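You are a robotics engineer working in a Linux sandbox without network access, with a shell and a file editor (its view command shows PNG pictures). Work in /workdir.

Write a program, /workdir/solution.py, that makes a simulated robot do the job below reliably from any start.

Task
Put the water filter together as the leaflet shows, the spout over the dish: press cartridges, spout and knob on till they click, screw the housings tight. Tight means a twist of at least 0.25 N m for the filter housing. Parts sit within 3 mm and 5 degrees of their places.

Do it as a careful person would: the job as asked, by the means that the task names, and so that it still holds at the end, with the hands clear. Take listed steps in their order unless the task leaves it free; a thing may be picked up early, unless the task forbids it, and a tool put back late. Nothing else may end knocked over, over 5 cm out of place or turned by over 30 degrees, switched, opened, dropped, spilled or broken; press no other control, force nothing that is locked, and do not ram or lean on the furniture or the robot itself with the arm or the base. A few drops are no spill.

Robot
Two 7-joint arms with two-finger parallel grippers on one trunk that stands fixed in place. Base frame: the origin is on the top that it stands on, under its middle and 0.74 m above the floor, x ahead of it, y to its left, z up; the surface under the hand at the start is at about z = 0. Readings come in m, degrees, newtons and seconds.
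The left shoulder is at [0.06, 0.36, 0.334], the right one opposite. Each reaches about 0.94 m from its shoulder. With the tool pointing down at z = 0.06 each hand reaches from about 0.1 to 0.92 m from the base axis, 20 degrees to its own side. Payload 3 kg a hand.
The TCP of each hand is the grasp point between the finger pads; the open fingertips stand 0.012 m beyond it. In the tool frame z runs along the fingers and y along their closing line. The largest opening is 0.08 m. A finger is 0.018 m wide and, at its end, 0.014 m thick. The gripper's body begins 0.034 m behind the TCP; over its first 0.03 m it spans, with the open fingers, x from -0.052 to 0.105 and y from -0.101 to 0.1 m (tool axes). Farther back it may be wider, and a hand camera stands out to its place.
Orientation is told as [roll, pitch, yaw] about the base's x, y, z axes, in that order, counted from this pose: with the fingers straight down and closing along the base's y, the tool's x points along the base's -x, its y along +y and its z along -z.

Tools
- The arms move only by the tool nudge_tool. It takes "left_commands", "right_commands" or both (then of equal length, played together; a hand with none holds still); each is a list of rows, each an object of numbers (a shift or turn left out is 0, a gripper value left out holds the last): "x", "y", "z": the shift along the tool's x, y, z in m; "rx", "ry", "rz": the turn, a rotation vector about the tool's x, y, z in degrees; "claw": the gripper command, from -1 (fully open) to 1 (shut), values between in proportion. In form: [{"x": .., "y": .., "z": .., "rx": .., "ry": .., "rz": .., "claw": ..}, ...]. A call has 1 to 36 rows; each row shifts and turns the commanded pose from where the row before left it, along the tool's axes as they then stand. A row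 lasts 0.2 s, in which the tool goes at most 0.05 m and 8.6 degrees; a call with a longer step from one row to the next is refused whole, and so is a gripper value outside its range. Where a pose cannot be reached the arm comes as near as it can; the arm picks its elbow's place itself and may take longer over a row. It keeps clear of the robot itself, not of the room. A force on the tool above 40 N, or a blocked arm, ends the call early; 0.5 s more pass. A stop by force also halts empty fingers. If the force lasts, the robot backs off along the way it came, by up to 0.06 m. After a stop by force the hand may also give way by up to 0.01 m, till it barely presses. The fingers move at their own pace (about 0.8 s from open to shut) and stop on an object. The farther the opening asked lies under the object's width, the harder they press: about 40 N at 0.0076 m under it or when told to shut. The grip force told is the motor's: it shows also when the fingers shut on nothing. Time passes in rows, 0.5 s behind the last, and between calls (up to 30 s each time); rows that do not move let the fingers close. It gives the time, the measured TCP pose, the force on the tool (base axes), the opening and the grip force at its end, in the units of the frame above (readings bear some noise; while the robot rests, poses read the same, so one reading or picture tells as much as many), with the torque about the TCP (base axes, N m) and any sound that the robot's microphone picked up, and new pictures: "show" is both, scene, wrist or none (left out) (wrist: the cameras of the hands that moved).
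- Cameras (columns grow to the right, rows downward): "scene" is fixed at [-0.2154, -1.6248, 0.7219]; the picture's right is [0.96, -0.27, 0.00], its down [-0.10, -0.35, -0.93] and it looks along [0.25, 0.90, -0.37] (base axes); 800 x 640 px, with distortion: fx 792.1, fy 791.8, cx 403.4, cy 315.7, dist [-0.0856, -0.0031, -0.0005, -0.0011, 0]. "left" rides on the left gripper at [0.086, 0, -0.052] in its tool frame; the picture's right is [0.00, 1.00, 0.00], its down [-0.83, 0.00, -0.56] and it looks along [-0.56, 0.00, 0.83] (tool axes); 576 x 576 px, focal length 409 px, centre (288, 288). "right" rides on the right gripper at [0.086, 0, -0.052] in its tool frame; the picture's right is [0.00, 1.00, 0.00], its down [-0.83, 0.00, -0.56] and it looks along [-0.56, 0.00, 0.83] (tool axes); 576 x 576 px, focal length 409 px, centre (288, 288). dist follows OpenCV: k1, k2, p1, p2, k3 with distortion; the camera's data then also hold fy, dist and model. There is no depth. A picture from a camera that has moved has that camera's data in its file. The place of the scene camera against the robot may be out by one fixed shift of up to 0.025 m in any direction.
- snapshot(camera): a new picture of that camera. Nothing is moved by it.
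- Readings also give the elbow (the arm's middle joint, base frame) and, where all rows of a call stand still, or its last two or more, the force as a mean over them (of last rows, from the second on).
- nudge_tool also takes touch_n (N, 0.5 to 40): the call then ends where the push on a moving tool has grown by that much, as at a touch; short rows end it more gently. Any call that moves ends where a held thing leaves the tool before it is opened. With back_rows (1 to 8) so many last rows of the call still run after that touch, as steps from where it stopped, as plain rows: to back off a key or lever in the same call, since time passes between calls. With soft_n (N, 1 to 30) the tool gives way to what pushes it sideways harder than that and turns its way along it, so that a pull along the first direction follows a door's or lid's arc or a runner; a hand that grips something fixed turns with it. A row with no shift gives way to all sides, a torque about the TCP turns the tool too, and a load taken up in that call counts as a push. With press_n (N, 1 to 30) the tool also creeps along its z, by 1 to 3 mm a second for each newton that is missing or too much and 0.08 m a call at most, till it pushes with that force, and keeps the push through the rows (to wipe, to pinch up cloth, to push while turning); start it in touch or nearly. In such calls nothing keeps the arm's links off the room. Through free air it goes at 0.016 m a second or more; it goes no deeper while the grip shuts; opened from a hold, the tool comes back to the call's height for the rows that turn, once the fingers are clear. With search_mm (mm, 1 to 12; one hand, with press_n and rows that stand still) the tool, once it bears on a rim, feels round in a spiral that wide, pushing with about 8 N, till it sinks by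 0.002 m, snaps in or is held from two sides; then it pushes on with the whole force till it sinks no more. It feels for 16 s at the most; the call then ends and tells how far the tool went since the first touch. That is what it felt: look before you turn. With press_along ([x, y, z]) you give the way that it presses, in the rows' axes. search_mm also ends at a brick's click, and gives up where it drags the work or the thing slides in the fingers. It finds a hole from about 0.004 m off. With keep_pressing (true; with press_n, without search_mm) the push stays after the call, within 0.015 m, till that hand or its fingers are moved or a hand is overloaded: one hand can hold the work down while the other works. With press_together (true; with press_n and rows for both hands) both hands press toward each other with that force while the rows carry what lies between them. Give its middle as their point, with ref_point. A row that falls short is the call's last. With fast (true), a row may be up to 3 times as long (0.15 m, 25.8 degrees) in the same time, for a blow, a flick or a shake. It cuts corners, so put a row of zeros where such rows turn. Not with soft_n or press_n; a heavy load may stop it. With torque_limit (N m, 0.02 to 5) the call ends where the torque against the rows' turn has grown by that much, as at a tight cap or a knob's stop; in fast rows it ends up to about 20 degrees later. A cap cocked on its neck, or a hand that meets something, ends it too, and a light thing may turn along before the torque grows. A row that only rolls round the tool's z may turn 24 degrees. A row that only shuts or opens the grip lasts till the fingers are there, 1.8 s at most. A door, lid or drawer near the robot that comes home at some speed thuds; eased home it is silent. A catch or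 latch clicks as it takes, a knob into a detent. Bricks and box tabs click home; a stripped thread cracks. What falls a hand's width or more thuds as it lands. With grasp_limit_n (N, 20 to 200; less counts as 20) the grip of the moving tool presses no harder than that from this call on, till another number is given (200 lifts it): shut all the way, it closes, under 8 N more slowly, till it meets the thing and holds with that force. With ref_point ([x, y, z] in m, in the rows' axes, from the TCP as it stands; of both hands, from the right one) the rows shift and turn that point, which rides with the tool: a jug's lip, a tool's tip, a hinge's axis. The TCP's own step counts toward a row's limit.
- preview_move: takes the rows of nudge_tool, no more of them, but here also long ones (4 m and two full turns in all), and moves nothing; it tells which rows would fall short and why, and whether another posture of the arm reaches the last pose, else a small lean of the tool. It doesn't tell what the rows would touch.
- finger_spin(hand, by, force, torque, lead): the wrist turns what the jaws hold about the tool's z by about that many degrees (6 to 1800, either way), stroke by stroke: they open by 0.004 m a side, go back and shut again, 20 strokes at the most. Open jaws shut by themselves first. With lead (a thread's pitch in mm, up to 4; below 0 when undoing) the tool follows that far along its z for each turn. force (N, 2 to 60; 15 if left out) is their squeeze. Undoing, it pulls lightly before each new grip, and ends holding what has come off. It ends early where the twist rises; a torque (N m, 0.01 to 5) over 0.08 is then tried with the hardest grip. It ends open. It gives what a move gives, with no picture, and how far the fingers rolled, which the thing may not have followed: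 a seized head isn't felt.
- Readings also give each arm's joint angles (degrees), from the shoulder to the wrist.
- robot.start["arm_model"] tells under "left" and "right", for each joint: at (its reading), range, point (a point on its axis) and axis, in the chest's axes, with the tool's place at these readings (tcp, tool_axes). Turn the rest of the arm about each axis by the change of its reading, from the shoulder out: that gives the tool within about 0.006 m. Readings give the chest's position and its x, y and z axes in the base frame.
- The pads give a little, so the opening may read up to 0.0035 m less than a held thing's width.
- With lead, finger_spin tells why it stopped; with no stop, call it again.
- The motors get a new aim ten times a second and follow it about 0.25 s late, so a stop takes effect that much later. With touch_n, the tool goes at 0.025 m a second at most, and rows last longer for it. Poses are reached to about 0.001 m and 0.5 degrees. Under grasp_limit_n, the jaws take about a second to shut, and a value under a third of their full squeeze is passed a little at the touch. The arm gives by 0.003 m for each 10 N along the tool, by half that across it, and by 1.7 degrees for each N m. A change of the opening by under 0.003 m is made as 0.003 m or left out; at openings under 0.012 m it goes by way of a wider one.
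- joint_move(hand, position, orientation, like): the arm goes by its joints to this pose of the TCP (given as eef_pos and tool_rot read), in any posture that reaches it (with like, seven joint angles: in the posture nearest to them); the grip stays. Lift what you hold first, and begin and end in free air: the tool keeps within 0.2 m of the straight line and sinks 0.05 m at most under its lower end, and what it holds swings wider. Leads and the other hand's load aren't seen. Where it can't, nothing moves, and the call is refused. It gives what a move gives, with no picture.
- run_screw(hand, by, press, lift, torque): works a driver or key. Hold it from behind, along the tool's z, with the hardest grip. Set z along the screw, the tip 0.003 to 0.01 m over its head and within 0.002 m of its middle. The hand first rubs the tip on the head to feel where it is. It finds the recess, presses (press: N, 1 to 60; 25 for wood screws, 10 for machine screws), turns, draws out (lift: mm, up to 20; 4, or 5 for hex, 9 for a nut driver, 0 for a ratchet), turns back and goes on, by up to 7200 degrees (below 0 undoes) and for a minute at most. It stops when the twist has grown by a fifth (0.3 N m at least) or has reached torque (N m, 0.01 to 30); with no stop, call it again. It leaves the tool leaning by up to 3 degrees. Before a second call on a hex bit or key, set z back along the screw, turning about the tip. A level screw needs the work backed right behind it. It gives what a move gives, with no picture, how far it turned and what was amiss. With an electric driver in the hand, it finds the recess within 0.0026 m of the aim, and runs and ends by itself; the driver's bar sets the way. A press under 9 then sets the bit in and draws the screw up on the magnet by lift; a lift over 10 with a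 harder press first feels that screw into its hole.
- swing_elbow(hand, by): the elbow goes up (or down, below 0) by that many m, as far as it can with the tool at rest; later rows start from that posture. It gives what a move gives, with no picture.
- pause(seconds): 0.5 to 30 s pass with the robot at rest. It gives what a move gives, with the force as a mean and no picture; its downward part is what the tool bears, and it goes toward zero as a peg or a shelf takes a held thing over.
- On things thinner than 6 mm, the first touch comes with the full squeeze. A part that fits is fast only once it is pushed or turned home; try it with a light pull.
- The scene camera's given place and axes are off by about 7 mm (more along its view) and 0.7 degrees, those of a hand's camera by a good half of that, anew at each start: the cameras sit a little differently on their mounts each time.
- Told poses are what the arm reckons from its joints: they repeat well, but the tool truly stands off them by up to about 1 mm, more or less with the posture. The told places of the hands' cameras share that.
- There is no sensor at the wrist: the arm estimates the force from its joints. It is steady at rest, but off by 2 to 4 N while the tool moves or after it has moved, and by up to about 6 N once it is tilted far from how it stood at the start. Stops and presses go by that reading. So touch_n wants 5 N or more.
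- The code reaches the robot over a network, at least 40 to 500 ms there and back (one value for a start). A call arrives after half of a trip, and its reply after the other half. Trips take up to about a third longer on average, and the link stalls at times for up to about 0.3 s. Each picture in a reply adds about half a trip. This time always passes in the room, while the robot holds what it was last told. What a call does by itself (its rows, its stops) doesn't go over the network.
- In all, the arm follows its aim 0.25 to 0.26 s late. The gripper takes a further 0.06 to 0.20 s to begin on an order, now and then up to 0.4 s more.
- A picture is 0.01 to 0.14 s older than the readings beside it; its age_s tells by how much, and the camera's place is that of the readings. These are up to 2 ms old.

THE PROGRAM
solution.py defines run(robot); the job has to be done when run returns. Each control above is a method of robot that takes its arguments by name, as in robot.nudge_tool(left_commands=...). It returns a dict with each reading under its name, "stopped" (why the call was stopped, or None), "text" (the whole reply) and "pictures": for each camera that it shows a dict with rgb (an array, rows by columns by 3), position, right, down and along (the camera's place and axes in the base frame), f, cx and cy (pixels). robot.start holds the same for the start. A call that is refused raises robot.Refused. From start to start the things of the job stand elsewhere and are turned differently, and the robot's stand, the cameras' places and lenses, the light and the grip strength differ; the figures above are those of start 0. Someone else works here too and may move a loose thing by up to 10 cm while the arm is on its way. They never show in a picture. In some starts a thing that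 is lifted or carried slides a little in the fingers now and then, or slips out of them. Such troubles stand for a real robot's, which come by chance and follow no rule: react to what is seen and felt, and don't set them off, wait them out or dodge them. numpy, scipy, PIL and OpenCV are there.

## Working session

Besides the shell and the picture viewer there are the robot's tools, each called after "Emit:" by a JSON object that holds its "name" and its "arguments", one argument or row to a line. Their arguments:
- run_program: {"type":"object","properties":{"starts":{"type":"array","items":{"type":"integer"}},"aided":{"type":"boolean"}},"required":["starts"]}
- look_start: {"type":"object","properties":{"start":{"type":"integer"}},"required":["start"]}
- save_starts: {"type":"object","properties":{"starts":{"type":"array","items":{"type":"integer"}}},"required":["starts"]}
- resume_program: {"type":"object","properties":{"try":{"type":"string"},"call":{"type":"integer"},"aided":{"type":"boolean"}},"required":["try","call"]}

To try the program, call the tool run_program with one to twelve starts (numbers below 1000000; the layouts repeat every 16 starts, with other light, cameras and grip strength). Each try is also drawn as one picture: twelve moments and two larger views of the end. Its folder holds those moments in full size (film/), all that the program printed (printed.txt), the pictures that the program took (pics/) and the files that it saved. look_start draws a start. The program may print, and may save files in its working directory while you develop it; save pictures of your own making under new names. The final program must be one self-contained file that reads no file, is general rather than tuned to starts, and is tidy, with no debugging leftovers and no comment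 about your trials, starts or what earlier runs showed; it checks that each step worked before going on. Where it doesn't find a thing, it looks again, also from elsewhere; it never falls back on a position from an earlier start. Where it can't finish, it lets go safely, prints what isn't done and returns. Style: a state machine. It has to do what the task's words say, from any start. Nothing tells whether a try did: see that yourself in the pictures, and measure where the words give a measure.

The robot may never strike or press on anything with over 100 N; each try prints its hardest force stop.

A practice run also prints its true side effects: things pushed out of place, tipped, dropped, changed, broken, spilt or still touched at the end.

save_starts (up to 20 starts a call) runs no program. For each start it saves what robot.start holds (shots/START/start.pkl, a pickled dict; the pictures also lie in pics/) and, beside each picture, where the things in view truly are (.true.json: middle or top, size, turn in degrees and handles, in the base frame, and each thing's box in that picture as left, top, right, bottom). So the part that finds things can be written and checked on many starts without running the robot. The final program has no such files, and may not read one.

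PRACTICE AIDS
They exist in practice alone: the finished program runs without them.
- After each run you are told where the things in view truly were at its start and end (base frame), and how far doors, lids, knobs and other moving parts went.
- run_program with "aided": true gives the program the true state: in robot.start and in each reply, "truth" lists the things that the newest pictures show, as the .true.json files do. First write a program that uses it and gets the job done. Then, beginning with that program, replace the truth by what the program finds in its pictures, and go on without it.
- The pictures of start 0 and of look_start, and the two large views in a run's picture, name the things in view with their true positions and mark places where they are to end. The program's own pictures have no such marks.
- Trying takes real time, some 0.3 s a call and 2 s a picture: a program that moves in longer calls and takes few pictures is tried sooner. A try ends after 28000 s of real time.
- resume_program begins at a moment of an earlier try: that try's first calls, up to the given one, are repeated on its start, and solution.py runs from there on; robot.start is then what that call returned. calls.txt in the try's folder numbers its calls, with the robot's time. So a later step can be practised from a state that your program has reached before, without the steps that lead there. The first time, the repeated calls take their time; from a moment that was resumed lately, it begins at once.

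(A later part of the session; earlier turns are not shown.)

```bash
cd /workdir && cat src/62_routes.py src/64_grips.py src/30_solids.py
```

```text
# ---------------------------------------------------------------------------
# Routes: up, round the shoulder and down again, as low as is safe.
# ---------------------------------------------------------------------------
LEVELS = (0.0, 0.16, 0.21, 0.26, 0.33, 0.43)
APPROACH, RETREAT = 0.06, 0.05


@dataclass
class Route:
    """Legs are rows of poses. A posture between two legs is taken by a move of the joints."""
    legs: list
    posture: np.ndarray
    cost: float
    hop: np.ndarray = None


def backed(tool, distance):
    return tool @ shift(z=-distance)


def raised(pose, level):
    return moved(pose, np.maximum(0.0, level - pose[..., 2, 3:]) * UP)


def in_the_open(pose, level):
    """The pose raised to the level, and drawn away from a shoulder that it is near and from the trunk."""
    wrist = (origin(pose) - 0.1 * pose[..., :3, 2]) * [1, 1, 0]
    away = from_column(wrist)
    aside = np.maximum(0.0, 0.3 - length(away))[..., None] * unit(unit(away) + [0.5, 0, 0])
    forward = np.maximum(0.0, 0.18 - length(wrist + aside))[..., None] * [1, 0, 0]
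    return moved(raised(pose, level), aside + 2 * forward)


def heading_and_lean(pose):
    rotation = Rotation.from_matrix((pose @ TOOL_DOWN)[:3, :3])
    heading = 2 * math.atan2(*rotation.as_quat()[2:])
    return heading, (Rotation.from_rotvec(-heading * UP) * rotation).as_rotvec()


def arc(start, end, centre, swing, count):
    """Poses that go round the centre while the tool's heading changes by the swing."""
    share = np.linspace(0, 1, count + 1)[1:]
    first, last = (complex(*(origin(pose) - centre)[:2]) for pose in (start, end))
    radius, angle = abs(first) + share * (abs(last) - abs(first)), np.angle(first) + share * np.angle(last / first)
    (heading, lean), (_, last_lean) = heading_and_lean(start), heading_and_lean(end)
    leans = Rotation.from_rotvec(lean + share[:, None] * (last_lean - lean)).as_matrix()
    places = shift(centre[0] + radius * np.cos(angle), centre[1] + radius * np.sin(angle),
                   start[2, 3] + share * (end[2, 3] - start[2, 3]))
    return places @ spin(2, heading + share * swing) @ make_pose(np.zeros((count, 3)), leans) @ TOOL_DOWN


def straight(start, end, count):
    return moved(start, np.linspace(0, 1, count + 1)[1:, None] * (origin(end) - origin(start)))


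def detours(pose):
    """The shifts that a way from this pose may begin with: none, or out from under the shoulders."""
    if pose[0, 3] > 0.3 or pose[2, 3] > 0.25:
        return [np.zeros(3)]
    ahead = unit([0.4, 0, 0] - origin(pose) * [1, 1, 0])
    return [distance * ahead + rise * UP for distance, rise in ((0, 0), (0.08, 0.015), (0.15, 0.03), (0.1, 0.12))]


def way_up(pose, level, detour):
    """Eleven poses from this one up into the open."""
    corner = moved(pose, detour)
    return np.concatenate([[pose], straight(pose, corner, 3), straight(corner, in_the_open(corner, level), 7)])


def thinned(poses):
    """As few of the poses behind the first as the longest rows allow."""
    kept = [poses[0]]
    for before, pose, following in zip(poses, poses[1:], poses[2:]):
        bends = length(unit(origin(following) - origin(pose)) - unit(origin(pose) - origin(before))) > 0.3
        if bends or differ(kept[-1], following, 0.046, 8):
            kept.append(pose)
    return polyline(kept + [poses[-1]], 0.047, 8.2)


def follow_clear(arm, posture, paths, balls, solids, margins, wanted=-1.0):
    """Follows each path from the posture.

    Returns the postures and a cost: infinite where the arm leaves its range or comes
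    nearer to the solids than the margins, else growing as it comes nearer than is wanted.
    """
    postures = arm.chain.follow(np.broadcast_to(posture, paths.shape[:-3] + (7,)), paths)
    slack = arm.chain.slack(postures).min(-1)
    good = (slack > min(3.0, arm.chain.slack(np.asarray(posture)).min() - 1)) & (postures[..., 3].max(-1) < -0.5)
    good &= ~near_body(paths[:, 2:]).any(-1)
    costs = np.full(len(paths), np.inf)
    if good.any():
        gaps = clearance(solids, carry_balls(paths[good], balls)).min(-1)
        link_gaps = clearance(solids, arm.link_balls(postures[good])).min(-1)
        clear = (gaps > margins) & (link_gaps > np.minimum(link_gaps[:, :1] - 0.005, 0))
        costs[good] = np.where(clear, 60 * np.maximum(wanted - np.minimum(gaps, link_gaps), 0), np.inf).sum(-1)
    return postures, costs


def find_route(arm, start, posture, entry, end, balls, solids):
    """A way from the start to the entry from which the arm can go on straight to the end, or None."""
    shortest = wrap(heading_and_lean(entry)[0] - heading_and_lean(start)[0])
    first_gap = clearance(solids, carry_balls(start, balls)).min()
    levels = [level for level in LEVELS if level == 0 or level > min(start[2, 3], entry[2, 3])]
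    onward = np.concatenate([straight(entry, end, 3), straight(end, backed(end, RETREAT), 2)])
    sidesteps = list(itertools.product(detours(start), detours(entry)))
    swings = shortest, shortest - math.copysign(2 * np.pi, shortest)
    for group, swing in itertools.product(filter(None, (sidesteps[:1], sidesteps[1:])), swings):
        choices = [(level, *pair) for level in levels for pair in group]
        count = 3 + math.ceil(max(abs(swing) / 0.12, length(origin(entry) - origin(start)) / 0.025,
                                  length(turn_between(start, entry)) / 0.1))
        ends = [(way_up(start, level, out), way_up(entry, level, back)) for level, out, back in choices]
        paths = np.array([[*up[1:], *arc(up[-1], down[-1], arm.chain.shoulder, swing, count), *down[-2::-1], *onward]
                          for up, down in ends])
        margins = np.repeat([min(first_gap, 0) - 0.002, 0.002, 0, -1], [10, count, 10, 5])
        wanted = np.repeat([-1, 0.02, -1], [10, count, 15])
        postures, costs = follow_clear(arm, posture, paths, balls, solids, margins, wanted)
        costs += arm.chain.strain(postures[:, -5:]).max(1) + 0.15 * abs(swing)
        costs += [2 * (level + length(out) + length(back)) for level, out, back in choices]
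        best = costs.argmin()
        if np.isfinite(costs[best]):
            return Route([thinned(np.concatenate([[start], paths[best, :-5]]))], postures[best, -3], costs[best])
    return None


def find_hop(arm, start, posture, entry, end, balls, solids):
    """A way that takes the best posture for the end high above the table, or None."""
    first_gap = clearance(solids, carry_balls(start, balls)).min()
    ups = np.stack([way_up(start, level, detour) for level in LEVELS[:-3:-1] for detour in detours(start)])
    rises, blocked = follow_clear(arm, posture, ups[:, 1:], balls, solids, min(first_gap, 0) - 0.002)
    if blocked.all():
        return None
    up, risen = ups[blocked.argmin()], rises[blocked.argmin(), -1]
    postures = arm.chain.solve(end)
    clear = clearance(solids, arm.link_balls(np.nan_to_num(postures))).min(-1) > 0
    strains = np.where(clear, arm.chain.strain(postures), np.inf)
    best = np.argsort(strains)[:min(12, np.isfinite(strains).sum())]
    for detour in detours(entry) if len(best) else ():
        down = way_up(entry, LEVELS[-1], detour)
        back = np.concatenate([[end, backed(end, RETREAT), end], straight(end, entry, 3), down[1:]])
        margins = np.repeat([-1, 0], [6, 10])
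        tops, blocked = follow_clear(arm, postures[best], np.stack([back] * len(best)), balls, solids, margins)
        for i in np.flatnonzero(blocked == 0):
            swing = np.linspace(risen, tops[i, -1], 24)
            tools = arm.chain.tool(swing)
            gaps = clearance(solids, np.concatenate([carry_balls(tools, balls), arm.link_balls(swing)[:, 4:]], 1))
            if gaps.min() > 0.025 and not near_body(tools).any():
                return Route([thinned(up), thinned(down[::-1])], postures[best[i]], strains[best[i]] + 2, tops[i, -1])
    return None
# ---------------------------------------------------------------------------
# The ways to hold each part.
# ---------------------------------------------------------------------------
@dataclass(eq=False)
class Grip:
    """The tool's pose in the part's frame, the width it holds, and whether the part can be fitted or stood up so."""
    tool: np.ndarray
    width: float
    cost: float
    fits: bool = False
    stands: bool = True

    @property
    def openings(self):
        return min(self.width + 0.022, 0.08), self.width + 0.009


def both_ways(place, tilt, width, cost, fits=False, azimuth=0):
    """Two grips at a place, the hand leaning by the tilt toward -x, with the camera toward the foot or away from it."""
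    tool = turn(2, azimuth) @ shift(*place) @ turn(1, -tilt) @ TOOL_DOWN
    return [Grip(tool, width, cost, fits), Grip(tool @ turn(2, 180), width, cost + 0.3 * (tilt > 40), fits)]


def side_grips(shape, heights, tilts, width, lift=0.002, cost=0.0, azimuth=0):
    """Grips across a lying part that leave the palm clear of it; the first height and tilt are the best."""
    grips = [grip for i, z in enumerate(heights) for tilt in tilts for grip in both_ways(
        (-lift, 0, z), tilt, width, cost + 0.15 * i + abs(tilt - tilts[0]) / 120, azimuth=azimuth)]
    return [grip for grip in grips if clearance(shape.solids, carry_balls(grip.tool, PALM)).min() > -0.002]


RING_WALL = (0.0265, 0.004)


def ring_grips():
    """Across the ring's wall, the fingertips just clear of the table."""
    return [grip for tilt, z in ((0, 0.016), (12, 0.0175), (25, 0.0165), (29, 0.0167), (40, 0.0168), (52, 0.0165))
            for side in ((1, -1) if tilt else (1,))
            for grip in both_ways((0, RING_WALL[0], z), side * tilt, 0.005, tilt / 10, tilt < 20)]


def spout_grips():
    """From the top when it stands; by the hook when it leans; as deep as the table allows when it lies."""
    grips = both_ways((-0.002, 0, 0.125), 0, 0.008, 0, True)
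    grips[0].cost += 3  # The hook would hide the collar from the camera.
    grips += side_grips(SPOUT, (0.122, 0.1), (-20, 20, -40, -60), 0.008, 0, 2.0)
    for bend, slant in itertools.product((60, 90, 120), (0, -25, 25)):
        place = origin(SPOUT.loop @ turn(1, -bend) @ shift(0.028))
        grips += both_ways(place, bend - 90 + slant, 0.008, 4 + abs(slant) / 50)
    for azimuth, (lie, _) in zip((-90, 90), SPOUT.lies):
        across = (side_grips(SPOUT, [0.02], (90, 100, 80, 110, 70, 122, 135), 0.026, 0.003, 1.0, azimuth)
                  + side_grips(SPOUT, (0.09, 0.105, 0.072, 0.054), (80, 70, 90), 0.008, 0.002, 0, azimuth))
        for roll in (-10, 10):
            across += side_grips(SPOUT, [0.02], (90, 105, 120), 0.026, 0.003, 2.0, azimuth + roll)
        for bend in (30, 60, 75, 90, 105, 120, 150):
            spot = lie @ SPOUT.loop @ turn(1, -bend) @ shift(0.028)
            plumb = moved(spin(2, math.atan2(spot[1, 2], spot[0, 2])), origin(spot) + 0.002 * UP) @ TOOL_DOWN
            for half, tilt in itertools.product((0, 180), (0, 14, -14)):
                tool = invert(lie) @ plumb @ turn(2, half) @ turn(1, tilt)
                across.append(Grip(tool, 0.008, 2 + bend / 100 + abs(tilt) / 30, stands=False))
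        for grip in across:
            lift = 0.0012 - tips_height(lie @ grip.tool, 0.03)
            grips.append(replace(grip, cost=grip.cost - 100 * max(lift, 0)))
            if lift > 0:
                shallow = invert(lie) @ shift(z=lift) @ lie @ grip.tool
                grips.append(replace(grip, tool=shallow, cost=grip.cost + 60 * lift))
    return grips


def cylinder_grips(shape):
    width, top = 2 * shape.radius, shape.height
    if shape in (DISH, KNOB):
        low = 0.0215 if shape is DISH else 0.017
        grips = [grip for tilt in (0, 10, 20, 32, 45, 58) for grip in both_ways(
            (0, 0, max(low, tilt / 2300) + (tilt > 0) * 0.002), tilt, width, tilt / 30, tilt < 40)]
        return grips + side_grips(shape, [top / 2], (90, 70, 110, 45, 135), width, 0.003, 1.0) + [
            Grip(shape.flipped @ grip.tool, width, grip.cost + 1) for grip in grips]
    if shape is HOUSING:
        grips = both_ways((0, 0, top - 0.006), 0, width - 0.001, 0, True)[:1]
    else:
        grips = (both_ways((0, 0, top - 0.0335), 0, width, 0, True)[:1]
                 + both_ways((0, 0, top - 0.018), 0, width, 1.5, True)[:1]
                 + both_ways((0, 0, top - 0.018), 20, width, 2, True))
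    heights = (top - 0.016, top - 0.03, top / 2, 0.03, 0.016)
    by_the_ends = [grip for inset, cost in ((0.008, 2), (0.002, 3))
                   for z, tilts in ((top - inset, (40, 30)), (inset, (140, 150)))
                   for grip in side_grips(shape, [z], tilts, width, 0.004, cost)]
    return grips + side_grips(shape, heights, (48, 60, 75, 90, 105, 120, 132), width) + by_the_ends


GRIPS = {RING: ring_grips(), SPOUT: spout_grips(),
         **{shape: cylinder_grips(shape) for shape in [HOUSING, DISH, KNOB] + CARTRIDGES}}
# ---------------------------------------------------------------------------
# Convex solids: what the hands keep clear of and what hides things in pictures.
# ---------------------------------------------------------------------------
class Solid:
    def __init__(self, corners, planes=None):
        self.corners = np.asarray(corners, float)
        if planes is None:
            planes = np.unique(ConvexHull(self.corners).equations.round(7), axis=0)
        self.planes = planes
        self.low, self.high = self.corners.min(0), self.corners.max(0)

    def placed(self, pose):
        return Solid(carry(pose, self.corners), self.planes @ invert(pose))

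    def distance(self, points):
        """Never more than the true distance; below zero inside."""
        return (points @ self.planes[:, :3].T + self.planes[:, 3]).max(-1)

    def hides(self, eye, points, slack=0.003):
        rays = points - eye
        rate = rays @ self.planes[:, :3].T
        crossing = -(self.planes[:, :3] @ eye + self.planes[:, 3]) / np.where(np.abs(rate) < 1e-12, 1e-12, rate)
        enters = np.where(rate < 0, crossing, 0).max(1)
        leaves = np.where(rate >= 0, crossing, np.inf).min(1)
        return (enters < leaves) & (enters < 1 - slack / length(rays))


def circle(x, y, z, radius, count=24):
    angle = np.arange(count) * 2 * np.pi / count
    return np.stack([x + radius * np.cos(angle), y + radius * np.sin(angle), np.full(count, float(z))], -1)


def box(xs, ys, zs):
    return Solid(list(itertools.product(xs, ys, zs)))


def post(x, y, bottom, top, radius, sides=16):
    return Solid(np.vstack([circle(x, y, z, radius, sides) for z in (bottom, top)]))


def rod(start, end, radius):
    along = unit(np.subtract(end, start))
    across = unit(np.cross(along, [0.1, 1.0, 0.0]))
    section = circle(0, 0, 0, radius, 8) @ np.array([across, np.cross(along, across), along])
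    return Solid(np.vstack([section + start, section + end]))


def clearance(solids, balls, limit=0.03):
    """The gap between the solids and each ball (x, y, z, radius), as far as it is under the limit."""
    flat = balls.reshape(-1, 4)
    gaps = np.full(len(flat), limit)
    lows, highs = (flat[:, :3] - flat[:, 3:] - limit).T.copy(), (flat[:, :3] + flat[:, 3:] + limit).T.copy()
    least, most = np.nanmin(lows, 1, initial=np.inf), np.nanmax(highs, 1, initial=-np.inf)
    for solid in solids:
        if (least > solid.high).any() or (most < solid.low).any():
            continue
        near = np.flatnonzero((lows[2] < solid.high[2]) & (lows[1] < solid.high[1]) & (highs[1] > solid.low[1]))
        near = near[(lows[0, near] < solid.high[0]) & (highs[0, near] > solid.low[0])]
        gaps[near] = np.minimum(gaps[near], solid.distance(flat[near, :3]) - flat[near, 3])
    return gaps.reshape(balls.shape[:-1])


def balls_at(xs, ys, zs, radius):
    return np.stack(grid(np.atleast_1d(xs), np.atleast_1d(ys), np.atleast_1d(zs), [radius]), -1)


def carry_balls(pose, balls):
    centres = carry(pose, balls[:, :3])
    return np.concatenate([centres, np.broadcast_to(balls[:, 3:], centres.shape[:-1] + (1,))], -1)


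FINGER = np.array([(x, y, z) for x in (-0.009, 0.009)
                   for y, z in ((0, 0.012), (0.014, 0.012), (0.015, -0.004), (0.027, -0.034), (0, -0.034))])


def fingers(width):
    """Both fingers as solids in the tool frame."""
    return [Solid((FINGER + [0, width / 2, 0]) * [1, side, 1]) for side in (1, -1)]


def arm_column(x, y):
    """The part of an arm that stays in place, from its foot to its shoulder."""
    return [box((x - 0.16, x + 0.01), (y - 0.1, y + 0.1), (0, 0.015)), post(x, y, 0, 0.14, 0.075),
            box((x - 0.15, x), (y - 0.08, y + 0.08), (0, 0.1)), post(x, y, 0.14, 0.22, 0.062),
            post(x, y, 0.22, 0.40, 0.1), rod((x, y, 0.32), (x + 0.04, 0.65 * y, 0.32), 0.075)]


def from_column(points):
    """The level way from the nearer arm's column to the points."""
    return points * [1, 1, 0] - [COLUMN_X, 0, 0] - np.copysign([0, COLUMN_Y, 0], points)


COLUMN_X, COLUMN_Y = 0.06, 0.36
TABLE = box((-1, 2), (-2, 2), (-1, 0))
TRUNK = [post(0, 0, 0, 0.04, 0.054), box((-0.11, 0.035), (-0.035, 0.035), (0.03, 0.125)),
         rod((-0.02, 0, 0.1), (-0.18, 0, 0.8), 0.04), *arm_column(COLUMN_X, COLUMN_Y), *arm_column(COLUMN_X, -COLUMN_Y)]
```

```bash
cd /workdir && cat src/55_world.py
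```

```text
# ---------------------------------------------------------------------------
# What is known of the table.
# ---------------------------------------------------------------------------
# How far a fit may shift (m) and turn (rad) a thing.
NEARLY_FIXED = (0.001, 0.001, 0.001, 0.001, 0.001, 0.003)
ON_ITS_SUPPORT = (0.01, 0.01, 1e-5, 1e-4, 1e-4, 0.3)
ANY_WAY = (0.01, 0.01, 0.008, 0.2, 0.2, 0.3)
IN_HAND = (0.004, 0.002, 0.004, 0.02, 0.1, 0.02)
ON_A_SEAT = (0.003, 0.003, 0.006, 0.03, 0.03, 0.1)
# The planes that a part may lie on where it is on the base, or leans against it.
BEDS = [shift(z=height) @ turn(axis, slope) for height in (0.015, DECK, 0.045)
        for axis, slope in [(0, 0), *itertools.product((0, 1), (-30, -15, 15, 30))]]
# The likeness from which a part counts as found, and from which the search ends.
LIKELY, SURE = 0.55, 1.45


@dataclass(eq=False)
class Seat:
    """A part's place on the base.

    The part is lowered from hover above the height where it is let go, and has
    passed every rim that it could stick on once it is less than entered above it.
    """
    step: int
    shape: Shape
    place: tuple
    hover: float
    entered: float
    let_go: float = 0.0


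def seats(cartridges):
    """The seats in the leaflet's order, given the cartridge for each neck."""
    return ([Seat(1, RING, (*neck, DECK), 0.03, 0.002, 0.0195) for neck in NECKS]
            + [Seat(2, shape, (*neck, DECK), 0.04, 0.0145) for shape, neck in zip(cartridges, NECKS)]
            + [Seat(3, HOUSING, (*neck, 0.038), 0.095, 0.0115) for neck in NECKS]
            + [Seat(4, DISH, (*RECESS, 0.022), 0.045, 0.004), Seat(5, SPOUT, (*SPOUT_POST, DECK), 0.04, 0.012),
               Seat(6, KNOB, (*KNOB_POST, DECK), 0.035, 0.008)])


def upright(pose):
    return pose[2, 2] > 0.8


def respun(pose):
    """A round part's pose, turned about its axis so that its -x points up as far as it can."""
    return pose if abs(pose[2, 2]) > 0.95 else pose @ spin(2, math.atan2(-pose[2, 1], -pose[2, 0]))


def nearest_lie(shape, pose):
    """The way of lying on the bare table that is most like the pose."""
    lies = [lie for lie, _ in shape.lies]
    if shape is not SPOUT:
        pose, lies = respun(pose), lies + [shape.flipped]
    return max(lies, key=lambda lie: lie[2, :3] @ pose[2, :3])


def laid_flat(shape, pose):
    """The nearest pose in which a part rests on the bare table."""
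    pose, lie = pose if shape is SPOUT else respun(pose), nearest_lie(shape, pose)
    change = pose @ invert(lie)
    flat = spin(2, math.atan2(change[1, 0] - change[0, 1], change[0, 0] + change[1, 1])) @ lie
    return moved(flat, (carry(pose, shape.middle[None]) - carry(flat, shape.middle[None]))[0] * [1, 1, 0])


def other_hooks(pose):
    """The poses that a spout with its stem in the same place may have as well."""
    flat = not differ(pose, laid_flat(SPOUT, pose), 0.002, 2) and not upright(pose)
    return list(pose @ turn(2, np.array([180]) if flat else np.arange(15, 360, 15)))


class Thing:
    """Its pose is None while it isn't known where it is; seat is set once it is fitted."""

    def __init__(self, shape):
        self.shape, self.seat, self.set_aside = shape, None, 0
        self.put(None)

    def put(self, pose):
        self.pose = pose
        self.solids = [] if pose is None else [solid.placed(pose) for solid in self.shape.solids]

    @property
    def middle(self):
        return carry(self.pose, self.shape.middle[None])[0]


def colours_at(view, points):
    return np.stack([sample(view.balanced()[..., i], view.project(points)) for i in range(3)], -1)


def surface(view, shape, pose, solids, heights):
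    """The colours on the flank of a round part at these heights, or None where they aren't in view."""
    eye = carry(invert(pose), origin(view.pose)[None])[0]
    z, angle = grid(heights, math.atan2(eye[1], eye[0]) + np.radians(np.arange(-45, 46, 1.5)))
    points = carry(pose, np.stack([shape.radius * np.cos(angle), shape.radius * np.sin(angle), z], -1))
    if np.hypot(*eye[:2]) < 0.55 * length(eye - shape.middle) or not view.shows(points, solids).all():
        return None
    return np.log(colours_at(view, points) + 10).reshape(len(heights), -1, 3).mean(0)


def band_evidence(view, shape, pose, solids):
    """Above zero where the wide band, which marks the open end, is at the foot."""
    zone = np.arange(0.011, 0.015 if shape is HOUSING else 0.0175, 0.001)
    strips = [surface(view, shape, pose, solids, heights)
              for heights in (zone, zone + 0.012, shape.height - zone, shape.height - zone - 0.012)]
    if any(strip is None for strip in strips):
        return 0.0
    if shape is HOUSING:
        foot, head = ((a - b).mean(0) @ shape.mix for a, b in (strips[:2], strips[2:]))
        return float(np.clip((foot - head) / 0.1, -1, 1))
    ribs = [strip.mean(1) - cv2.GaussianBlur(strip.mean(1), (1, 0), 0, sigmaY=4).ravel() for strip in strips]
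    foot, head = (((a - b) ** 2).mean() for a, b in (ribs[:2], ribs[2:]))
    return float((foot - head) / (foot + head + 2e-5))


def face_evidence(view, shape, pose, solids):
    """Above zero where the end in view is as it should be: slots in a dish's head, a hole in the others' foot."""
    eye = carry(invert(pose), origin(view.pose)[None])[0]
    head = eye[2] > 0
    x, y, z = grid(np.linspace(-0.8, 0.8, 17), np.linspace(-0.8, 0.8, 17), [shape.height * head])
    x, y, z = (column[np.hypot(x, y) < 0.81] for column in (x, y, z))
    points, out = carry(pose, np.stack([x * shape.radius, y * shape.radius, z], -1)), np.hypot(x, y)
    if unit(eye - z[0] * UP)[2] * (1 if head else -1) < 0.5 or not view.shows(points, solids).all():
        return 0.0
    colours = np.log(colours_at(view, points) + 10)
    if shape is HOUSING:
        smooth = np.stack([x ** 0, x, y, x * x, x * y, y * y], -1)
        uneven = np.abs(colours - smooth @ np.linalg.lstsq(smooth, colours, rcond=None)[0])
        marked = (np.median(uneven.mean(1)) - 0.025) / 0.015
    elif shape is DISH:
        marked = colours[out < 0.66].mean(1).std() / 0.06 - 1
    else:
        marked = (colours[(out > 0.5) & (out < 0.7)].mean() - colours[out < 0.21].mean()) / 0.1 - 1
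    return float(np.clip(marked, -1, 1)) * (1 if head == (shape is DISH) else -1)


def match_grille(view, pose, pixel=0.0005):
    """How well the slots of a dish near this pose show in the picture, and their shift and turn in its frame."""
    if unit(carry(invert(pose), origin(view.pose)[None])[0] - DISH.height * UP)[2] < 0.35:
        return 0.0, None, None
    steps = pixel * np.arange(-76, 77)
    y, x, z = grid(steps, steps, [DISH.height])
    pixels = view.project(carry(pose, np.stack([x, y, z], -1)))
    face = np.log(sample(view.channel(GREY), pixels) + 10).reshape(len(steps), -1)
    face = cv2.GaussianBlur(face, (0, 0), 5) - face
    found = []
    for heading in range(0, 180, 4):
        pattern = np.zeros((83, 83), np.float32)
        cv2.fillPoly(pattern, [np.round(16 * (carry(turn(2, heading), slot)[:, :2] / pixel + 41)).astype(np.int32)
                               for slot in GRILLE.slots], 1, shift=4)
        pattern = cv2.GaussianBlur(pattern, (0, 0), 1) - cv2.GaussianBlur(pattern, (0, 0), 5)
        _, score, _, (column, row) = cv2.minMaxLoc(cv2.matchTemplate(face, pattern, cv2.TM_CCOEFF_NORMED))
        found.append((score, shift(steps[column + 41], steps[row + 41]), turn(2, heading)))
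    return max(found, key=lambda entry: entry[0])


def slot_evidence(views, pose):
    """From 0 to 1: how plainly the slots of a dish show at this pose."""
    score, offset, _ = max((match_grille(view, pose) for view in views if view.shows(origin(pose)[None], []).all()),
                           key=lambda match: match[0], default=(0, None, None))
    return ramp(score, 0.4, 0.6) if score > 0.4 and length(origin(offset)) < 0.004 else 0


def locate(shape, pose, views, solids, freedom, frame=None, search=0.006):
    """Like fit, but a dish is also fitted by its slots where they show."""
    found = [fit(shape, pose, views, solids, freedom, frame, search)]
    for view in views[:3] if shape is DISH else ():
        score, offset, heading = match_grille(view, pose)
        if score > 0.5:
            slotted, support = fit(GRILLE, pose @ offset @ heading, views, solids, freedom, frame, 0.0015)
            found.append((slotted @ invert(heading), support))
            break
    return max(found, key=lambda entry: entry[1] - 0.15 * (entry is found[0]))


class World:
    def __init__(self):
        self.base, self.leaflet, self.rest = Thing(BASE), Thing(LEAFLET), Thing(REST)
        self.parts = [Thing(shape) for shape in [RING] * 3 + [HOUSING] * 3 + [KNOB] + CARTRIDGES + [DISH, SPOUT]]
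        self.things = [self.base, self.leaflet, self.rest] + self.parts
        self.seats = seats(CARTRIDGES)

    def solids(self, *without):
        return TRUNK + [solid for thing in self.things if thing not in without for solid in thing.solids]

    def bounds(self):
        """The table, the wall behind it, and the work places to either side, whose things aren't looked at."""
        if self.base.pose is None:
            return [TABLE]
        x, y, _ = self.base.middle
        back = max([x + 0.37] + [solid.high[0] + 0.005 for part in self.loose() for solid in part.solids])
        return [TABLE, box((back, 2), (-2, 2), (0, 2)),
                box((-0.1, 1), (y + 0.68, 2), (0, 0.3)), box((-0.1, 1), (-2, y - 0.68), (0, 0.3))]

    def loose(self):
        return [part for part in self.parts if part.seat is None and part.pose is not None]

    def open_seats(self):
        return [seat for seat in self.seats if all(part.seat is not seat for part in self.parts)]

    def seats_for(self, part):
        """The open seats that take the part, the nearest first."""
        return sorted((seat for seat in self.open_seats() if seat.shape is part.shape),
                      key=lambda seat: length(origin(self.seat_pose(seat)) - part.middle))

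    def seat_pose(self, seat):
        return self.base.pose @ shift(*seat.place)

    def stuck_on(self, part):
        """The open seat that the part rests on without being fitted, or None. A ring must be round its neck."""
        if part.shape is RING and carry(part.pose, circle(0, 0, 0, RING.radius))[:, 2].max() > NECK_TOP - 0.0015:
            return None
        seat = self.seats_for(part)[0]
        off_centre = length((origin(self.seat_pose(seat)) - origin(part.pose))[:2])
        return seat if upright(part.pose) and off_centre < 0.006 else None

    def due(self):
        """The loose parts of the first step that isn't finished."""
        step = self.open_seats()[0].step
        return [part for part in self.loose() if self.seats_for(part)[0].step == step]

    def ghosts(self, part):
        """The solids of all parts that may be fitted before this one, at their seats."""
        last = self.seats_for(part)[0].step if part else self.seats[-1].step
        return [solid.placed(self.seat_pose(seat)) for seat in self.open_seats()
                if seat.step <= last and not (part and self.seats_for(part) == [seat]) for solid in seat.shape.solids]

    def fit(self, thing, pose, views, freedom=ON_ITS_SUPPORT, search=0.006):
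        """Fits the thing to the nearest views that show it. Returns the pose and the share borne out."""
        others = self.solids(thing)
        corners = carry(pose, np.vstack([solid.corners for solid in thing.shape.solids]))
        worth = [view.shows(corners, []).mean() / length(origin(view.pose) - corners.mean(0)) for view in views]
        best = [views[i] for i in np.argsort(worth)[::-1][:6] if worth[i] > 0]
        return locate(thing.shape, pose, best, others, freedom, search=search)

    def overlap(self, part, pose):
        """How deep the part would stand in other things."""
        return -clearance(self.solids(part) + [TABLE], carry_balls(pose, part.shape.balls)).min()

    def credit(self, thing, pose, support):
        """A fit's support, less for a part that would stand in other things."""
        return support - 20 * max(self.overlap(thing, pose) - 0.004, 0) if thing in self.parts else support

    def rested(self, part, pose):
        """The pose, leaning from this one, in which the part lies lowest on what is under it."""
        middle = carry(pose, part.shape.middle[None])[0]
        roll, pitch, height = grid(np.arange(-42, 43, 6), np.arange(-42, 43, 6), np.arange(0.004, 0.07, 0.002))
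        poses = moved(turn(0, roll) @ turn(1, pitch) @ moved(pose, -middle), middle * [1, 1, 0] + height[:, None] * UP)
        depths = -clearance(self.solids(part) + [TABLE], carry_balls(poses, part.shape.balls), 0.0).min(-1)
        return poses[np.argmin(height + 5 * depths + 5e-5 * np.hypot(roll, pitch))]

    def refit(self, thing, pose, views):
        """Fits the thing on its support or on the bare table; where it fits poorly, also from places round about."""
        found = [self.fit(thing, pose, views)]
        if thing in self.parts:
            flat = laid_flat(thing.shape, pose)
            if np.abs(flat - pose)[2, 2:].sum() > 0.001 and self.overlap(thing, flat) < 0.004:
                found.append(self.fit(thing, flat, views))
        starts = list(moved(pose, circle(0, 0, 0, 0.006, 6))) if found[0][1] < 0.6 else []
        if found[0][1] < 0.85 and abs(pose[2, 2]) < 0.3 and thing.shape in CARTRIDGES + [HOUSING, DISH]:
            starts += [pose @ shift(z=along) for along in (-0.018, -0.009, 0.009, 0.018)]
            if thing.shape not in CARTRIDGES:
                starts += [pose @ shift(z=along) @ thing.shape.flipped for along in (-0.008, 0, 0.008)]
        found += [self.fit(thing, start, views, search=0.004) for start in starts]
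        best = max(found, key=lambda entry: self.credit(thing, *entry) + 0.05 * (entry is found[0]))
        if thing.shape is DISH and abs(pose[2, 2]) < 0.3:
            swung = moved(turn(2, np.arange(-20, 21, 10)) @ moved(best[0], -origin(best[0])), origin(best[0]))
            return max((self.fit(thing, start, views) for start in swung), key=lambda entry: entry[1])
        return self.rehook(thing, best, views, ON_ITS_SUPPORT) if thing.shape is SPOUT else best

    def rehook(self, spout, found, views, freedom):
        """Turns a fitted spout about its stem where more edges speak for its hook there, and fewer against it."""
        def evidence(pose, support):
            shown = sum(len(visible_outline(view, SPOUT, pose, self.solids(spout))[0]) for view in views)
            return (support - 0.25) * shown

        deepest = max(self.overlap(spout, found[0]), 0) + 0.004
        others = [self.fit(spout, start, views, freedom, 0.004) for start in other_hooks(found[0])
                  if self.overlap(spout, start) < deepest]
        best = max(others, key=lambda entry: evidence(*entry), default=found)
        return best if best[1] > found[1] + 0.03 and evidence(*best) > 1.1 * evidence(*found) else found

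    def settle(self, thing, pose, views):
        """Fits the thing flat on its support; where it can't lie so, or hardly looks so, also raised and leaning."""
        flat, support = self.refit(thing, pose, views)
        room = thing not in self.parts or self.overlap(thing, flat) < 0.004
        if room and (support > (0.8 if thing.shape is RING else 0.5) or thing not in self.parts):
            return flat, support
        starts = [moved(flat, rise * UP) for rise in (0, 0.006)]
        if thing.shape is RING:
            starts += [moved(turn(2, heading) @ RING.leaning(25), origin(pose)) for heading in range(0, 360, 45)]
            starts.append(moved(pose, (NECK_TOP - DECK) * UP))
        found = [self.fit(thing, start, views, ANY_WAY) for start in starts]
        for start in [pose, flat, *moved(pose, circle(0, 0, 0, 0.008, 6))]:
            found.append(self.fit(thing, self.rested(thing, start), views, ANY_WAY))
        free, _ = max(found, key=lambda entry: entry[1])
        found += [self.fit(thing, start, views, ANY_WAY) for start in (free, self.rested(thing, free))]
        free, better = max(found, key=lambda entry: self.credit(thing, *entry))
        sunk = max(0, -clearance([TABLE], carry_balls(free, thing.shape.balls)).min())
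        return (moved(free, sunk * UP), better) if not room or better > support + 0.15 else (flat, support)

    def sits(self, part, views):
        """Whether the pictures show a fitted part on its seat."""
        found = self.fit(part, part.pose, views, ON_A_SEAT)
        pose, support = self.rehook(part, found, views, ON_A_SEAT) if part.shape is SPOUT else found
        return support > 0.3 and not differ(pose, part.pose, 0.003, 4.5)

    def orient(self, part, views):
        """Turns the model of a round part end for end where the pictures show it so. Returns the evidence."""
        if part.shape in (RING, SPOUT):
            return 1.0
        tests = [band_evidence] * (part.shape.height > 0.05) + [face_evidence]
        others = self.solids(part)
        votes = [(test(view, part.shape, part.pose, others), length(origin(view.pose) - part.middle))
                 for view in views for test in tests]
        evidence = sum(vote * (0.4 / distance) ** 2 for vote, distance in votes)
        if evidence < -0.2:
            part.put(self.fit(part, part.pose @ part.shape.flipped, views)[0])
        return evidence

    def find_base(self, views):
        """Finds the base, and with it how the cameras sit."""
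        for guess in Search(BASE, views, TRUNK, cell=0.005).guesses((0.15, 0.7, -0.45, 0.45), [UPRIGHT], 1):
            pose, support = calibrate(views, guess, TRUNK)
            self.base.put(pose if support > 0.3 else None)

    def read_labels(self, views):
        """Gives each neck the cartridge that has its label's colour."""
        colours = []
        for x, y in LABELS:
            spots = grid(x + np.array([-0.004, 0.004]), y + np.linspace(-0.018, 0.018, 5), [DECK])
            points = carry(self.base.pose, np.stack(spots, -1))
            colours.append(np.median(np.vstack(
                [colours_at(view, points[view.shows(points, self.solids(self.base))]) for view in views]), 0))
        order = max(itertools.permutations(CARTRIDGES), key=lambda shapes: sum(
            colour @ shape.mix for colour, shape in zip(colours, shapes)))
        self.seats = seats(order)

    def update(self, views):
        """Corrects the place of each loose part that should show in two of the views; gives it up where it doesn't."""
        for part in self.loose():
            points, others = carry(part.pose, part.shape.balls[:, :3]), self.solids(part)
            shown = np.array([view.shows(points, others).mean() for view in views])
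            if (shown > 0.9).sum() > 1 and self.fit(part, part.pose, views)[1] < 0.14:
                part.put(None)
            elif (shown > 0.6).sum() > 1 and part.shape is not SPOUT:
                pose, support = self.refit(part, part.pose, views)
                if support > 0.6 and length(carry(pose, part.shape.middle[None])[0] - part.middle) > 0.003:
                    part.put(pose)
                    self.orient(part, views)

    def search(self, views):
        """Looks for the things whose place isn't known."""
        for thing in (self.leaflet, self.rest):
            if thing.pose is None:
                self.look_for_fixture(thing, views)
        for part in self.parts:
            if part.pose is None and part.shape is not RING:
                self.look_on_seats(part, views)
            if part.pose is None:
                self.look_for(part, views)

    def search_anew(self, views):
        """Looks for all that isn't fitted. What isn't found keeps its place until that is seen from nearby."""
        things = [thing for thing in self.things[1:] if thing.seat is None]
        former = [(thing.shape, thing.pose) for thing in things if thing.pose is not None]
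        for thing in things:
            thing.put(None)
        self.search(views)
        for thing, (shape, pose) in itertools.product(things, former):
            if thing.pose is None and thing.shape is shape:
                thing.put(None if thing in self.parts and self.overlap(thing, pose) > 0.006 else pose)

    def round_base(self, near, far, side):
        x, y, _ = origin(self.base.pose)
        return x - near, x + far, y - side, y + side

    def look_for_fixture(self, thing, views):
        guesses = Search(thing.shape, views, self.solids()).guesses(self.round_base(0.45, 0.36, 0.5), [UPRIGHT], 1)
        pose, support = self.refit(thing, guesses[0], views) if guesses else (None, 0)
        thing.put(pose if support > 0.35 else None)

    def look_on_seats(self, part, views):
        """Finds a part that has fallen onto a seat. A dish that lies flat in its recess is fitted by that."""
        free = [seat for seat in self.open_seats() if seat.shape is part.shape]
        leans = [UPRIGHT] + other_hooks(UPRIGHT) * (part.shape is SPOUT)
        if part.shape in CARTRIDGES:
            leans += [turn(2, heading) @ turn(1, lean) for lean, step in ((5, 60), (13, 30))
                      for heading in range(0, 360, step)]
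        starts = [self.seat_pose(seat) @ shift(z=0.7 * seat.entered) @ lean for seat in free for lean in leans]
        found = [self.fit(part, start, views, ON_A_SEAT) for start in starts
                 if any(view.shows(carry(start, part.shape.balls[:, :3]), []).all() for view in views)]
        pose, support = max(found, key=lambda entry: entry[1], default=(None, 0))
        if support > (0.55 if part.shape in (SPOUT, HOUSING) else 0.68):
            part.put(pose)
            if self.orient(part, views) > 0 and part.shape is DISH:
                part.seat = None if differ(pose, self.seat_pose(free[0]), 0.003, 4) else free[0]

    def look_for(self, part, views):
        """Looks on the table, then also on the base and on other things, till the part is found for sure."""
        shape, solids, table = part.shape, self.solids(), self.round_base(0.45, 0.36, 0.65)
        unlike = [other for other in self.loose() if shape.cue in COLOURS and other.shape.cue != shape.cue]
        hiding = [solid for solid in self.solids(self.rest, *unlike) if shape is not SPOUT or solid.high[2] > 0.012]
        search = Search(shape, views, hiding, self.base.pose)

        def guesses(region, beds, count):
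            return [pose for pose in search.guesses(region, beds, count) if self.overlap(part, pose) < 0.014]

        def merit(pose):
            leans, depth = differ(pose, laid_flat(shape, pose), 0.001, 1), max(self.overlap(part, pose) - 0.005, 0)
            slots = slot_evidence(views, pose) if shape is DISH else 0
            return search.likeness(pose, solids) + 0.7 * slots - 40 * depth - 0.05 * leans

        def candidates():
            for pose in guesses(table, [UPRIGHT], 4)[:5]:
                yield self.settle(part, pose, views)
            region = self.round_base(0.15, 0.15, 0.28)
            starts = guesses(region, BEDS, 1)[:8] + guesses(region, [shift(z=NECK_TOP)], 1)
            starts += guesses(table, [shift(z=0.01), shift(z=DISH.height)], 1)[:3]
            free = [self.fit(part, pose, views, ANY_WAY, 0.009)[0] for pose in starts]
            for pose in sorted(free, key=merit)[-1:]:
                yield self.fit(part, pose, views, ANY_WAY)
                yield self.settle(part, pose, views)

        found, best = None, LIKELY
        for pose, support in candidates():
            worth = merit(pose) if support > 0.28 else 0
            if worth > best:
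                found, best = pose, worth
            if best > SURE:
                break
        part.put(found)
        if found is not None:
            self.orient(part, views)
```

```bash
cd /workdir && cat dev/pv.py dev/why.py dev/x_resume.py dev/plansim.py dev/build.sh dev/psall.sh; sed -n 1,75p src/60_arm.py
```

```text
# views from the pics/ of a run without hooks
import sys; sys.path.insert(0,'/workdir/dev')
from lib import *
import json
def pics(run): return sorted(int(os.path.basename(f)[:3]) if 0 else (int(os.path.basename(f).split('_')[0]),os.path.basename(f)[:-4].split('_')[1]) for f in glob.glob(f'/workdir/runs/{run}/pics/*.png') if not os.path.basename(f).startswith('000'))
def pview(run,n,hand,cams,width=0.08):
    f=f'/workdir/runs/{run}/pics/{n:03d}_{hand}'; p=json.load(open(f+'.json')); p['rgb']=cv2.imread(f+'.png')[...,::-1]
    told=make_pose(p['position'],Rotation.from_matrix(np.array([p['right'],p['down'],p['along']]).T).as_matrix())
    v=View(p,cams[hand],told@invert(Camera.MOUNT),width); v.n=n; return v
def surveyed(run):
    cams={'left':Camera(),'right':Camera()}; P=pics(run); views=[pview(run,n,h,cams) for n,h in P[:20]]
    W=World(); W.find_base(views[:14]); W.search_anew(views[:14]); W.read_labels(views[:14])
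    W.base.put(calibrate(views,W.base.pose,W.solids(W.base))[0])
    for t in W.things[1:]:
        if t.pose is not None: t.put(W.settle(t,t.pose,views)[0])
    return W,cams,P
import sys; sys.path.insert(0,'/workdir/dev')
from plansim import *
def why(P,part,target,without=()):
    sol=P.solids(part,*without); grips=[g for g in GRIPS[part.shape] if g.fits or not target.seat]
    pk=P.picks(part,grips,sol)
    if not pk: print('  no picks'); return
    for a in P.arms:
        c=arm_costs(a,pk[1],pk[3],sol,250); out=[]
        for i in sorted(set(pk[0][np.isfinite(c)])):
            g=grips[i]; pl=P.placings(a,part,g.tool,g,target,sol); cc=np.where(pk[0]==i,c,np.inf); k=cc.argmin()
            rt=P.route(a,moved(pk[1][k],APPROACH*UP),pk[1][k],hand_balls(pk[2][k]),sol+part.solids) if np.isfinite(pl).any() else 0
            out.append('%.0f/%d f%.1f p%.1f %s'%(g.tool[2,3]*1000,round(math.degrees(math.acos(-g.tool[2,2]))),cc[k],pl.min(),'' if rt==0 else 'R' if rt else 'noR'))
        print('  ',a.hand,len(pk[0]),' | '.join(out[:10]))
if __name__=='__main__':
    ims=[]
    for s in sys.argv[1:]:
        W,arms,P=stuck(int(s)+16); ims.append(top(W,sc=600))
        for part in W.due():
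            print(s,part.shape.name,part.middle.round(3),part.pose[:3,2].round(2),'overlap %.4f'%W.overlap(part,part.pose))
            T=P.at_seat(W.seats_for(part)[0]) if upright(part.pose) else P.on_table(part,[(UPRIGHT,0)],0.065,P.solids(part))
            why(P,part,T)
    tile(ims,2)
def run(robot):
    st=pickle.load(open('/workdir/shots/262/start.pkl','rb'))
    class R:
        def __getattr__(s,k): return getattr(robot,k)
    r=R(); r.start={**st,**robot.nudge_tool(left_commands=[{}])}
    _J['job']=job=Job(r); W=job.world; pickle.dump({k:v for k,v in r.start.items() if k!='pictures'},open('start.pkl','wb'))
    poses,ks=pickle.load(open('/workdir/dev/w262.pkl','rb')); errs=pickle.load(open('/workdir/dev/cams262.pkl','rb'))
    for t,p,k in zip(W.things,poses,ks): t.put(p); t.seat=None if k is None else W.seats[k]
    for a in job.arms: a.camera.error=errs[a.hand]; a.camera.calibrated=True
    first=[1]; sv=Job.survey
    Job.survey=lambda s: State.CHOOSE if first and first.pop() else sv(s)
    job.run(); builtins.print('setbacks',job.setbacks,'open',len(W.open_seats()))
import sys; sys.path.insert(0,'/workdir/dev')
from lib import *
import time,pickle
class R: pass
def load(s):
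    shots,start,truth=survey(s); r=R(); r.start=start
    arms=[Arm(r,h) for h in('left','right')]
    for a in arms:
        a.pose=a.park; Q=a.chain.solve(a.park); a.posture=Q[a.chain.strain(Q).argmin()]
    W=World()
    for th,p in zip(W.things,pickle.load(open(f'/workdir/dev/world{s}.pkl','rb'))): th.put(p)
    t=[t for t in truth if 'dish' in t['name']][0]
    W.parts[-2].put(shift(*t['centre'][:2]))
    return W,arms,Planner(W,arms)
def dump(s,W,arms):
    pickle.dump(([(t.pose,None if t.seat is None else W.seats.index(t.seat),t.set_aside) for t in W.things],[(a.pose,a.posture) for a in arms]),open(f'/tmp/stuck{s}.pkl','wb'))
def stuck(s):
    W,arms,P=load(s); T,A=pickle.load(open(f'/tmp/stuck{s}.pkl','rb'))
    for t,(p,k,n) in zip(W.things,T): t.put(p); t.seat=None if k is None else W.seats[k]; t.set_aside=n
    for a,(p,q) in zip(arms,A): a.pose,a.posture=p,q
    return W,arms,P
def top(W,extra=(),sc=700):
    im=np.full((int(0.9*sc),int(1.3*sc),3),255,np.uint8)
    px=lambda P: np.round(np.stack([(0.65-P[:,1])*sc,(0.8-P[:,0])*sc],-1)).astype(np.int32)
    for s in TRUNK: cv2.polylines(im,[cv2.convexHull(px(s.corners))],True,(150,150,150),1)
    col={'red':(0,0,255),'green':(0,160,0),'blue':(255,0,0),'white':(0,160,200),'black':(0,0,0),'busy':(128,0,128),'wood':(0,100,150)}
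    for t in W.things:
        for s in t.solids: cv2.polylines(im,[cv2.convexHull(px(s.corners))],True,col[t.shape.cue],1,cv2.LINE_AA)
        if t in W.parts and t.pose is not None: cv2.circle(im,tuple(px(origin(t.pose)[None])[0]),2,(0,0,255),-1)
    for B in extra:
        for b,q in zip(B,px(B)): cv2.circle(im,tuple(q),max(1,int(b[3]*sc)),(0,140,255),1,cv2.LINE_AA)
    return im
def sim(s,verbose=False,given=None,until=None):
    W,arms,P=given or load(s); log=[]; t0=time.time(); worst=0
    def settle(a,posture,frm,to): a.posture=a.chain.follow(posture,line(frm,to,0.02))[-1]; a.pose=to
    while W.open_seats() and len(log)<(12 if until else 45) and not (until and until.seat):
        t=time.time(); plan=P.next_plan(); worst=max(worst,time.time()-t)
        if not plan and not all(a.parked for a in arms):
            log.append('HOME')
            for o in arms:
                if not o.parked:
                    rt=P.way_home(o)
                    if rt is None: log.append('NOPARK'); o.posture=o.easiest(o.park)
                    else: o.posture=rt.posture
                    o.pose=o.park
            continue
        if not plan: log.append('STUCK '+','.join(p.shape.name for p in W.due())); dump(s,W,arms); break
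        a=plan.arm; part=plan.part; tag=a.hand[0].upper()+part.shape.name[:2]
        for o in arms:
            if o is not a and length(origin(o.pose)-origin(o.park))>0.05:
                rt=P.way_home(o)
                if rt is None: log.append('NOPARK'); dump(s+100,W,arms); Q=o.chain.solve(o.park); o.posture=Q[o.chain.strain(Q).argmin()]
                else: o.posture=rt.posture
                o.pose=o.park
        if plan.route.hop is not None: tag+='^'
        if isinstance(plan,Push):
            part.put(slid(part,plan.offset-(0.016 if part.shape is SPOUT else 0.006)*unit(plan.offset))); part.set_aside+=1
            settle(a,plan.route.posture,plan.tool,moved(plan.tool,plan.offset+APPROACH*UP)); log.append(tag+'>push%.0f'%(length(plan.offset)*1000)); continue
        pick=plan.tool; settle(a,plan.route.posture,pick,moved(pick,APPROACH*UP))
        sol=P.solids(part); hold=plan.grip.tool
        found=P.carry_route(a,part,hold,plan.grip,plan.target,P.placings(a,part,hold,plan.grip,plan.target,sol),sol)
        if not found: log.append(tag+' NOCARRY'); break
        place,rt=found
        if rt.hop is not None: tag+='~'
        settle(a,rt.posture,place@hold,backed(place@hold,0.05))
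        was=upright(part.pose)
        if plan.target.seat: part.seat=plan.target.seat; part.put(W.seat_pose(part.seat)); tag+='!'
        else:
            part.put(place)
            if upright(place) and not was: tag+='|'
            else: tag+='>aside'; part.set_aside+=1
        if verbose: print(tag,'grip',origin(hold).round(3),'tilt',round(math.degrees(math.acos(-hold[2,2]))),'cost %.1f'%plan.grip.cost,'open %.3f'%plan.opening,'to',origin(place).round(2),'route %.1f %.1f'%(plan.route.cost,rt.cost),'top %.2f'%max(l[:,2,3].max() for l in rt.legs),'q',np.degrees(a.posture).round())
        log.append(tag)
    if until: return log
    print(s-16,'%.0fs/%.0f'%(time.time()-t0,worst),len(log),' '.join(log),flush=True)
    return W,arms,P
if __name__=='__main__':
    v='-v' in sys.argv
    for s in [int(x) for x in sys.argv[1:] if x!='-v']: sim(s+16,v)
def st(s,key):
    W,arms,P=load(s); T,A=pickle.load(open(f'/tmp/stuck{key}.pkl','rb'))
    for t,(p,k,n) in zip(W.things,T): t.put(p); t.seat=None if k is None else W.seats[k]; t.set_aside=n
    for a,(p,q) in zip(arms,A): a.pose,a.posture=p,q
    return W,arms,P
#!/bin/bash
# build.sh [final | extra dev files...]
cd /workdir; python3 - "$@" <<'P'
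import glob,sys
parts=[open(f).read().rstrip('\n')+'\n' for f in sorted(glob.glob('src/*.py'))]
if 'final' not in sys.argv: parts+=[open(f).read() for f in ['dev/hooks.py']+sys.argv[1:]]
open('solution.py','w').write('\n\n'.join(parts))
P
python3 -m py_compile solution.py
bash /workdir/dev/ps.sh ${@:-0 1 2 3 4 5 6 7 8 9 10 11 12 13 14 15} | awk '{printf "%s %s %s ", $1,$2,$3; for(i=4;i<NF;i++) if ($i ~ /push|STUCK|HOME|NO|sp>|~/) printf "%s ",$i; printf "%s; ", $NF}'
# ---------------------------------------------------------------------------
# One arm: its body, its readings and its moves.
# ---------------------------------------------------------------------------
class Halt(Exception):
    """A move didn't go as planned; the text tells how."""


# The longest step of a row, with an empty hand and with a part in it.
BRISK, GENTLE = 0.048, 0.024
PALM = np.vstack([
    balls_at((-0.012, 0.012), np.linspace(-0.095, 0.095, 11), -0.042, 0.011),
    balls_at(0, np.linspace(-0.08, 0.08, 5), -0.075, 0.031), balls_at(0, (-0.065, 0.065), -0.128, 0.034),
    [(-0.04, 0, -0.064, 0.022), (0.094, 0, -0.064, 0.026), (0.06, 0, -0.08, 0.015)],
    balls_at(0, 0, (-0.13, -0.17, -0.21, -0.25), 0.05)])
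FINGER_BALLS = np.vstack([
    balls_at((-0.008, 0.008), (0.001, 0.013), 0.011, 0.001), balls_at((-0.004, 0.004), (0.005, 0.009), 0.006, 0.005),
    [(0, 0.007, -0.003, 0.009), (0, 0.01, -0.014, 0.01), (0, 0.014, -0.026, 0.013)]])
# The right arm's links; the left arm is its mirror image.
LINK_BALLS = {
    2: np.array([(0, 0, -0.1, 0.065), (0.0825, 0.055, 0, 0.065), (0.0825, -0.055, 0, 0.065)]),
    3: np.array([(-0.0825, 0.09, 0, 0.065)]),
    4: np.array([(0, 0, -0.23, 0.065), (0, 0.05, -0.16, 0.05), (0, 0.08, -0.08, 0.04), (0, 0.07, 0, 0.055)]),
    5: np.array([(0, 0, 0, 0.058), (0.05, 0.01, 0, 0.055)])}
# How far these points of the hand stay from the middle of an arm's column.
BODY_GUARD = np.vstack([balls_at(0, (-0.055, 0, 0.055), -0.055, 0.157), balls_at(0, 0, (-0.14, -0.2), 0.16),
                        balls_at(0.086, 0, -0.052, 0.118)])


def near_body(tools):
    """Whether the hand is nearer to an arm's column than the robot allows."""
    points = carry(tools, BODY_GUARD[:, :3])
    return ((length(from_column(points)) < BODY_GUARD[:, 3]) & (points[..., 2] < 0.45)).any(-1)


def hand_balls(width):
    finger = FINGER_BALLS + [0, width / 2, 0, 0]
    return np.vstack([finger, finger * [1, -1, 1, 1], PALM])


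def tips_height(tools, width):
    balls = carry_balls(tools, hand_balls(width)[:-len(PALM)])
    return (balls[..., 2] - balls[..., 3]).min(-1)


class Arm:
    def __init__(self, robot, hand):
        self.robot, self.hand, self.side = robot, hand, 1 if hand == "left" else -1
        self.chain = Chain(robot.start["arm_model"][hand], np.array(robot.start["chest position"]))
        self.camera, self.clicked, self.stuck = Camera(), False, False
        self.park = shift(0.25, 0.72 * self.side, 0.46) @ turn(2, 50 * self.side) @ TOOL_DOWN
        self.read(robot.start)

    def read(self, reply):
        rotation = Rotation.from_euler("xyz", reply[f"{self.hand}_tool_rot"], degrees=True).as_matrix()
        self.pose = make_pose(reply[f"{self.hand}_eef_pos"], rotation) @ TOOL_DOWN
        self.posture = self.chain.posture(np.array(reply[f"{self.hand}_joint angles"]))
        self.width = reply[f"{self.hand}_width"]
        heard = reply.get("text", "").partition("heard:")[2].partition("\n")[0]
        if "snap" in heard or "pop" in heard:
            self.clicked = heard.rfind("snap") > heard.rfind("pop")
        return reply

    @property
    def parked(self):
        return length(origin(self.pose) - origin(self.park)) < 0.05

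    def easiest(self, pose):
        postures = self.chain.solve(pose)
        return postures[self.chain.strain(postures).argmin()]

    def link_balls(self, postures):
        frames = self.chain.frames(postures)
        return np.concatenate([carry_balls(frames[..., i, :, :], balls * [1, 1 if i % 2 else -self.side, 1, 1])
                               for i, balls in LINK_BALLS.items()], -2)
```

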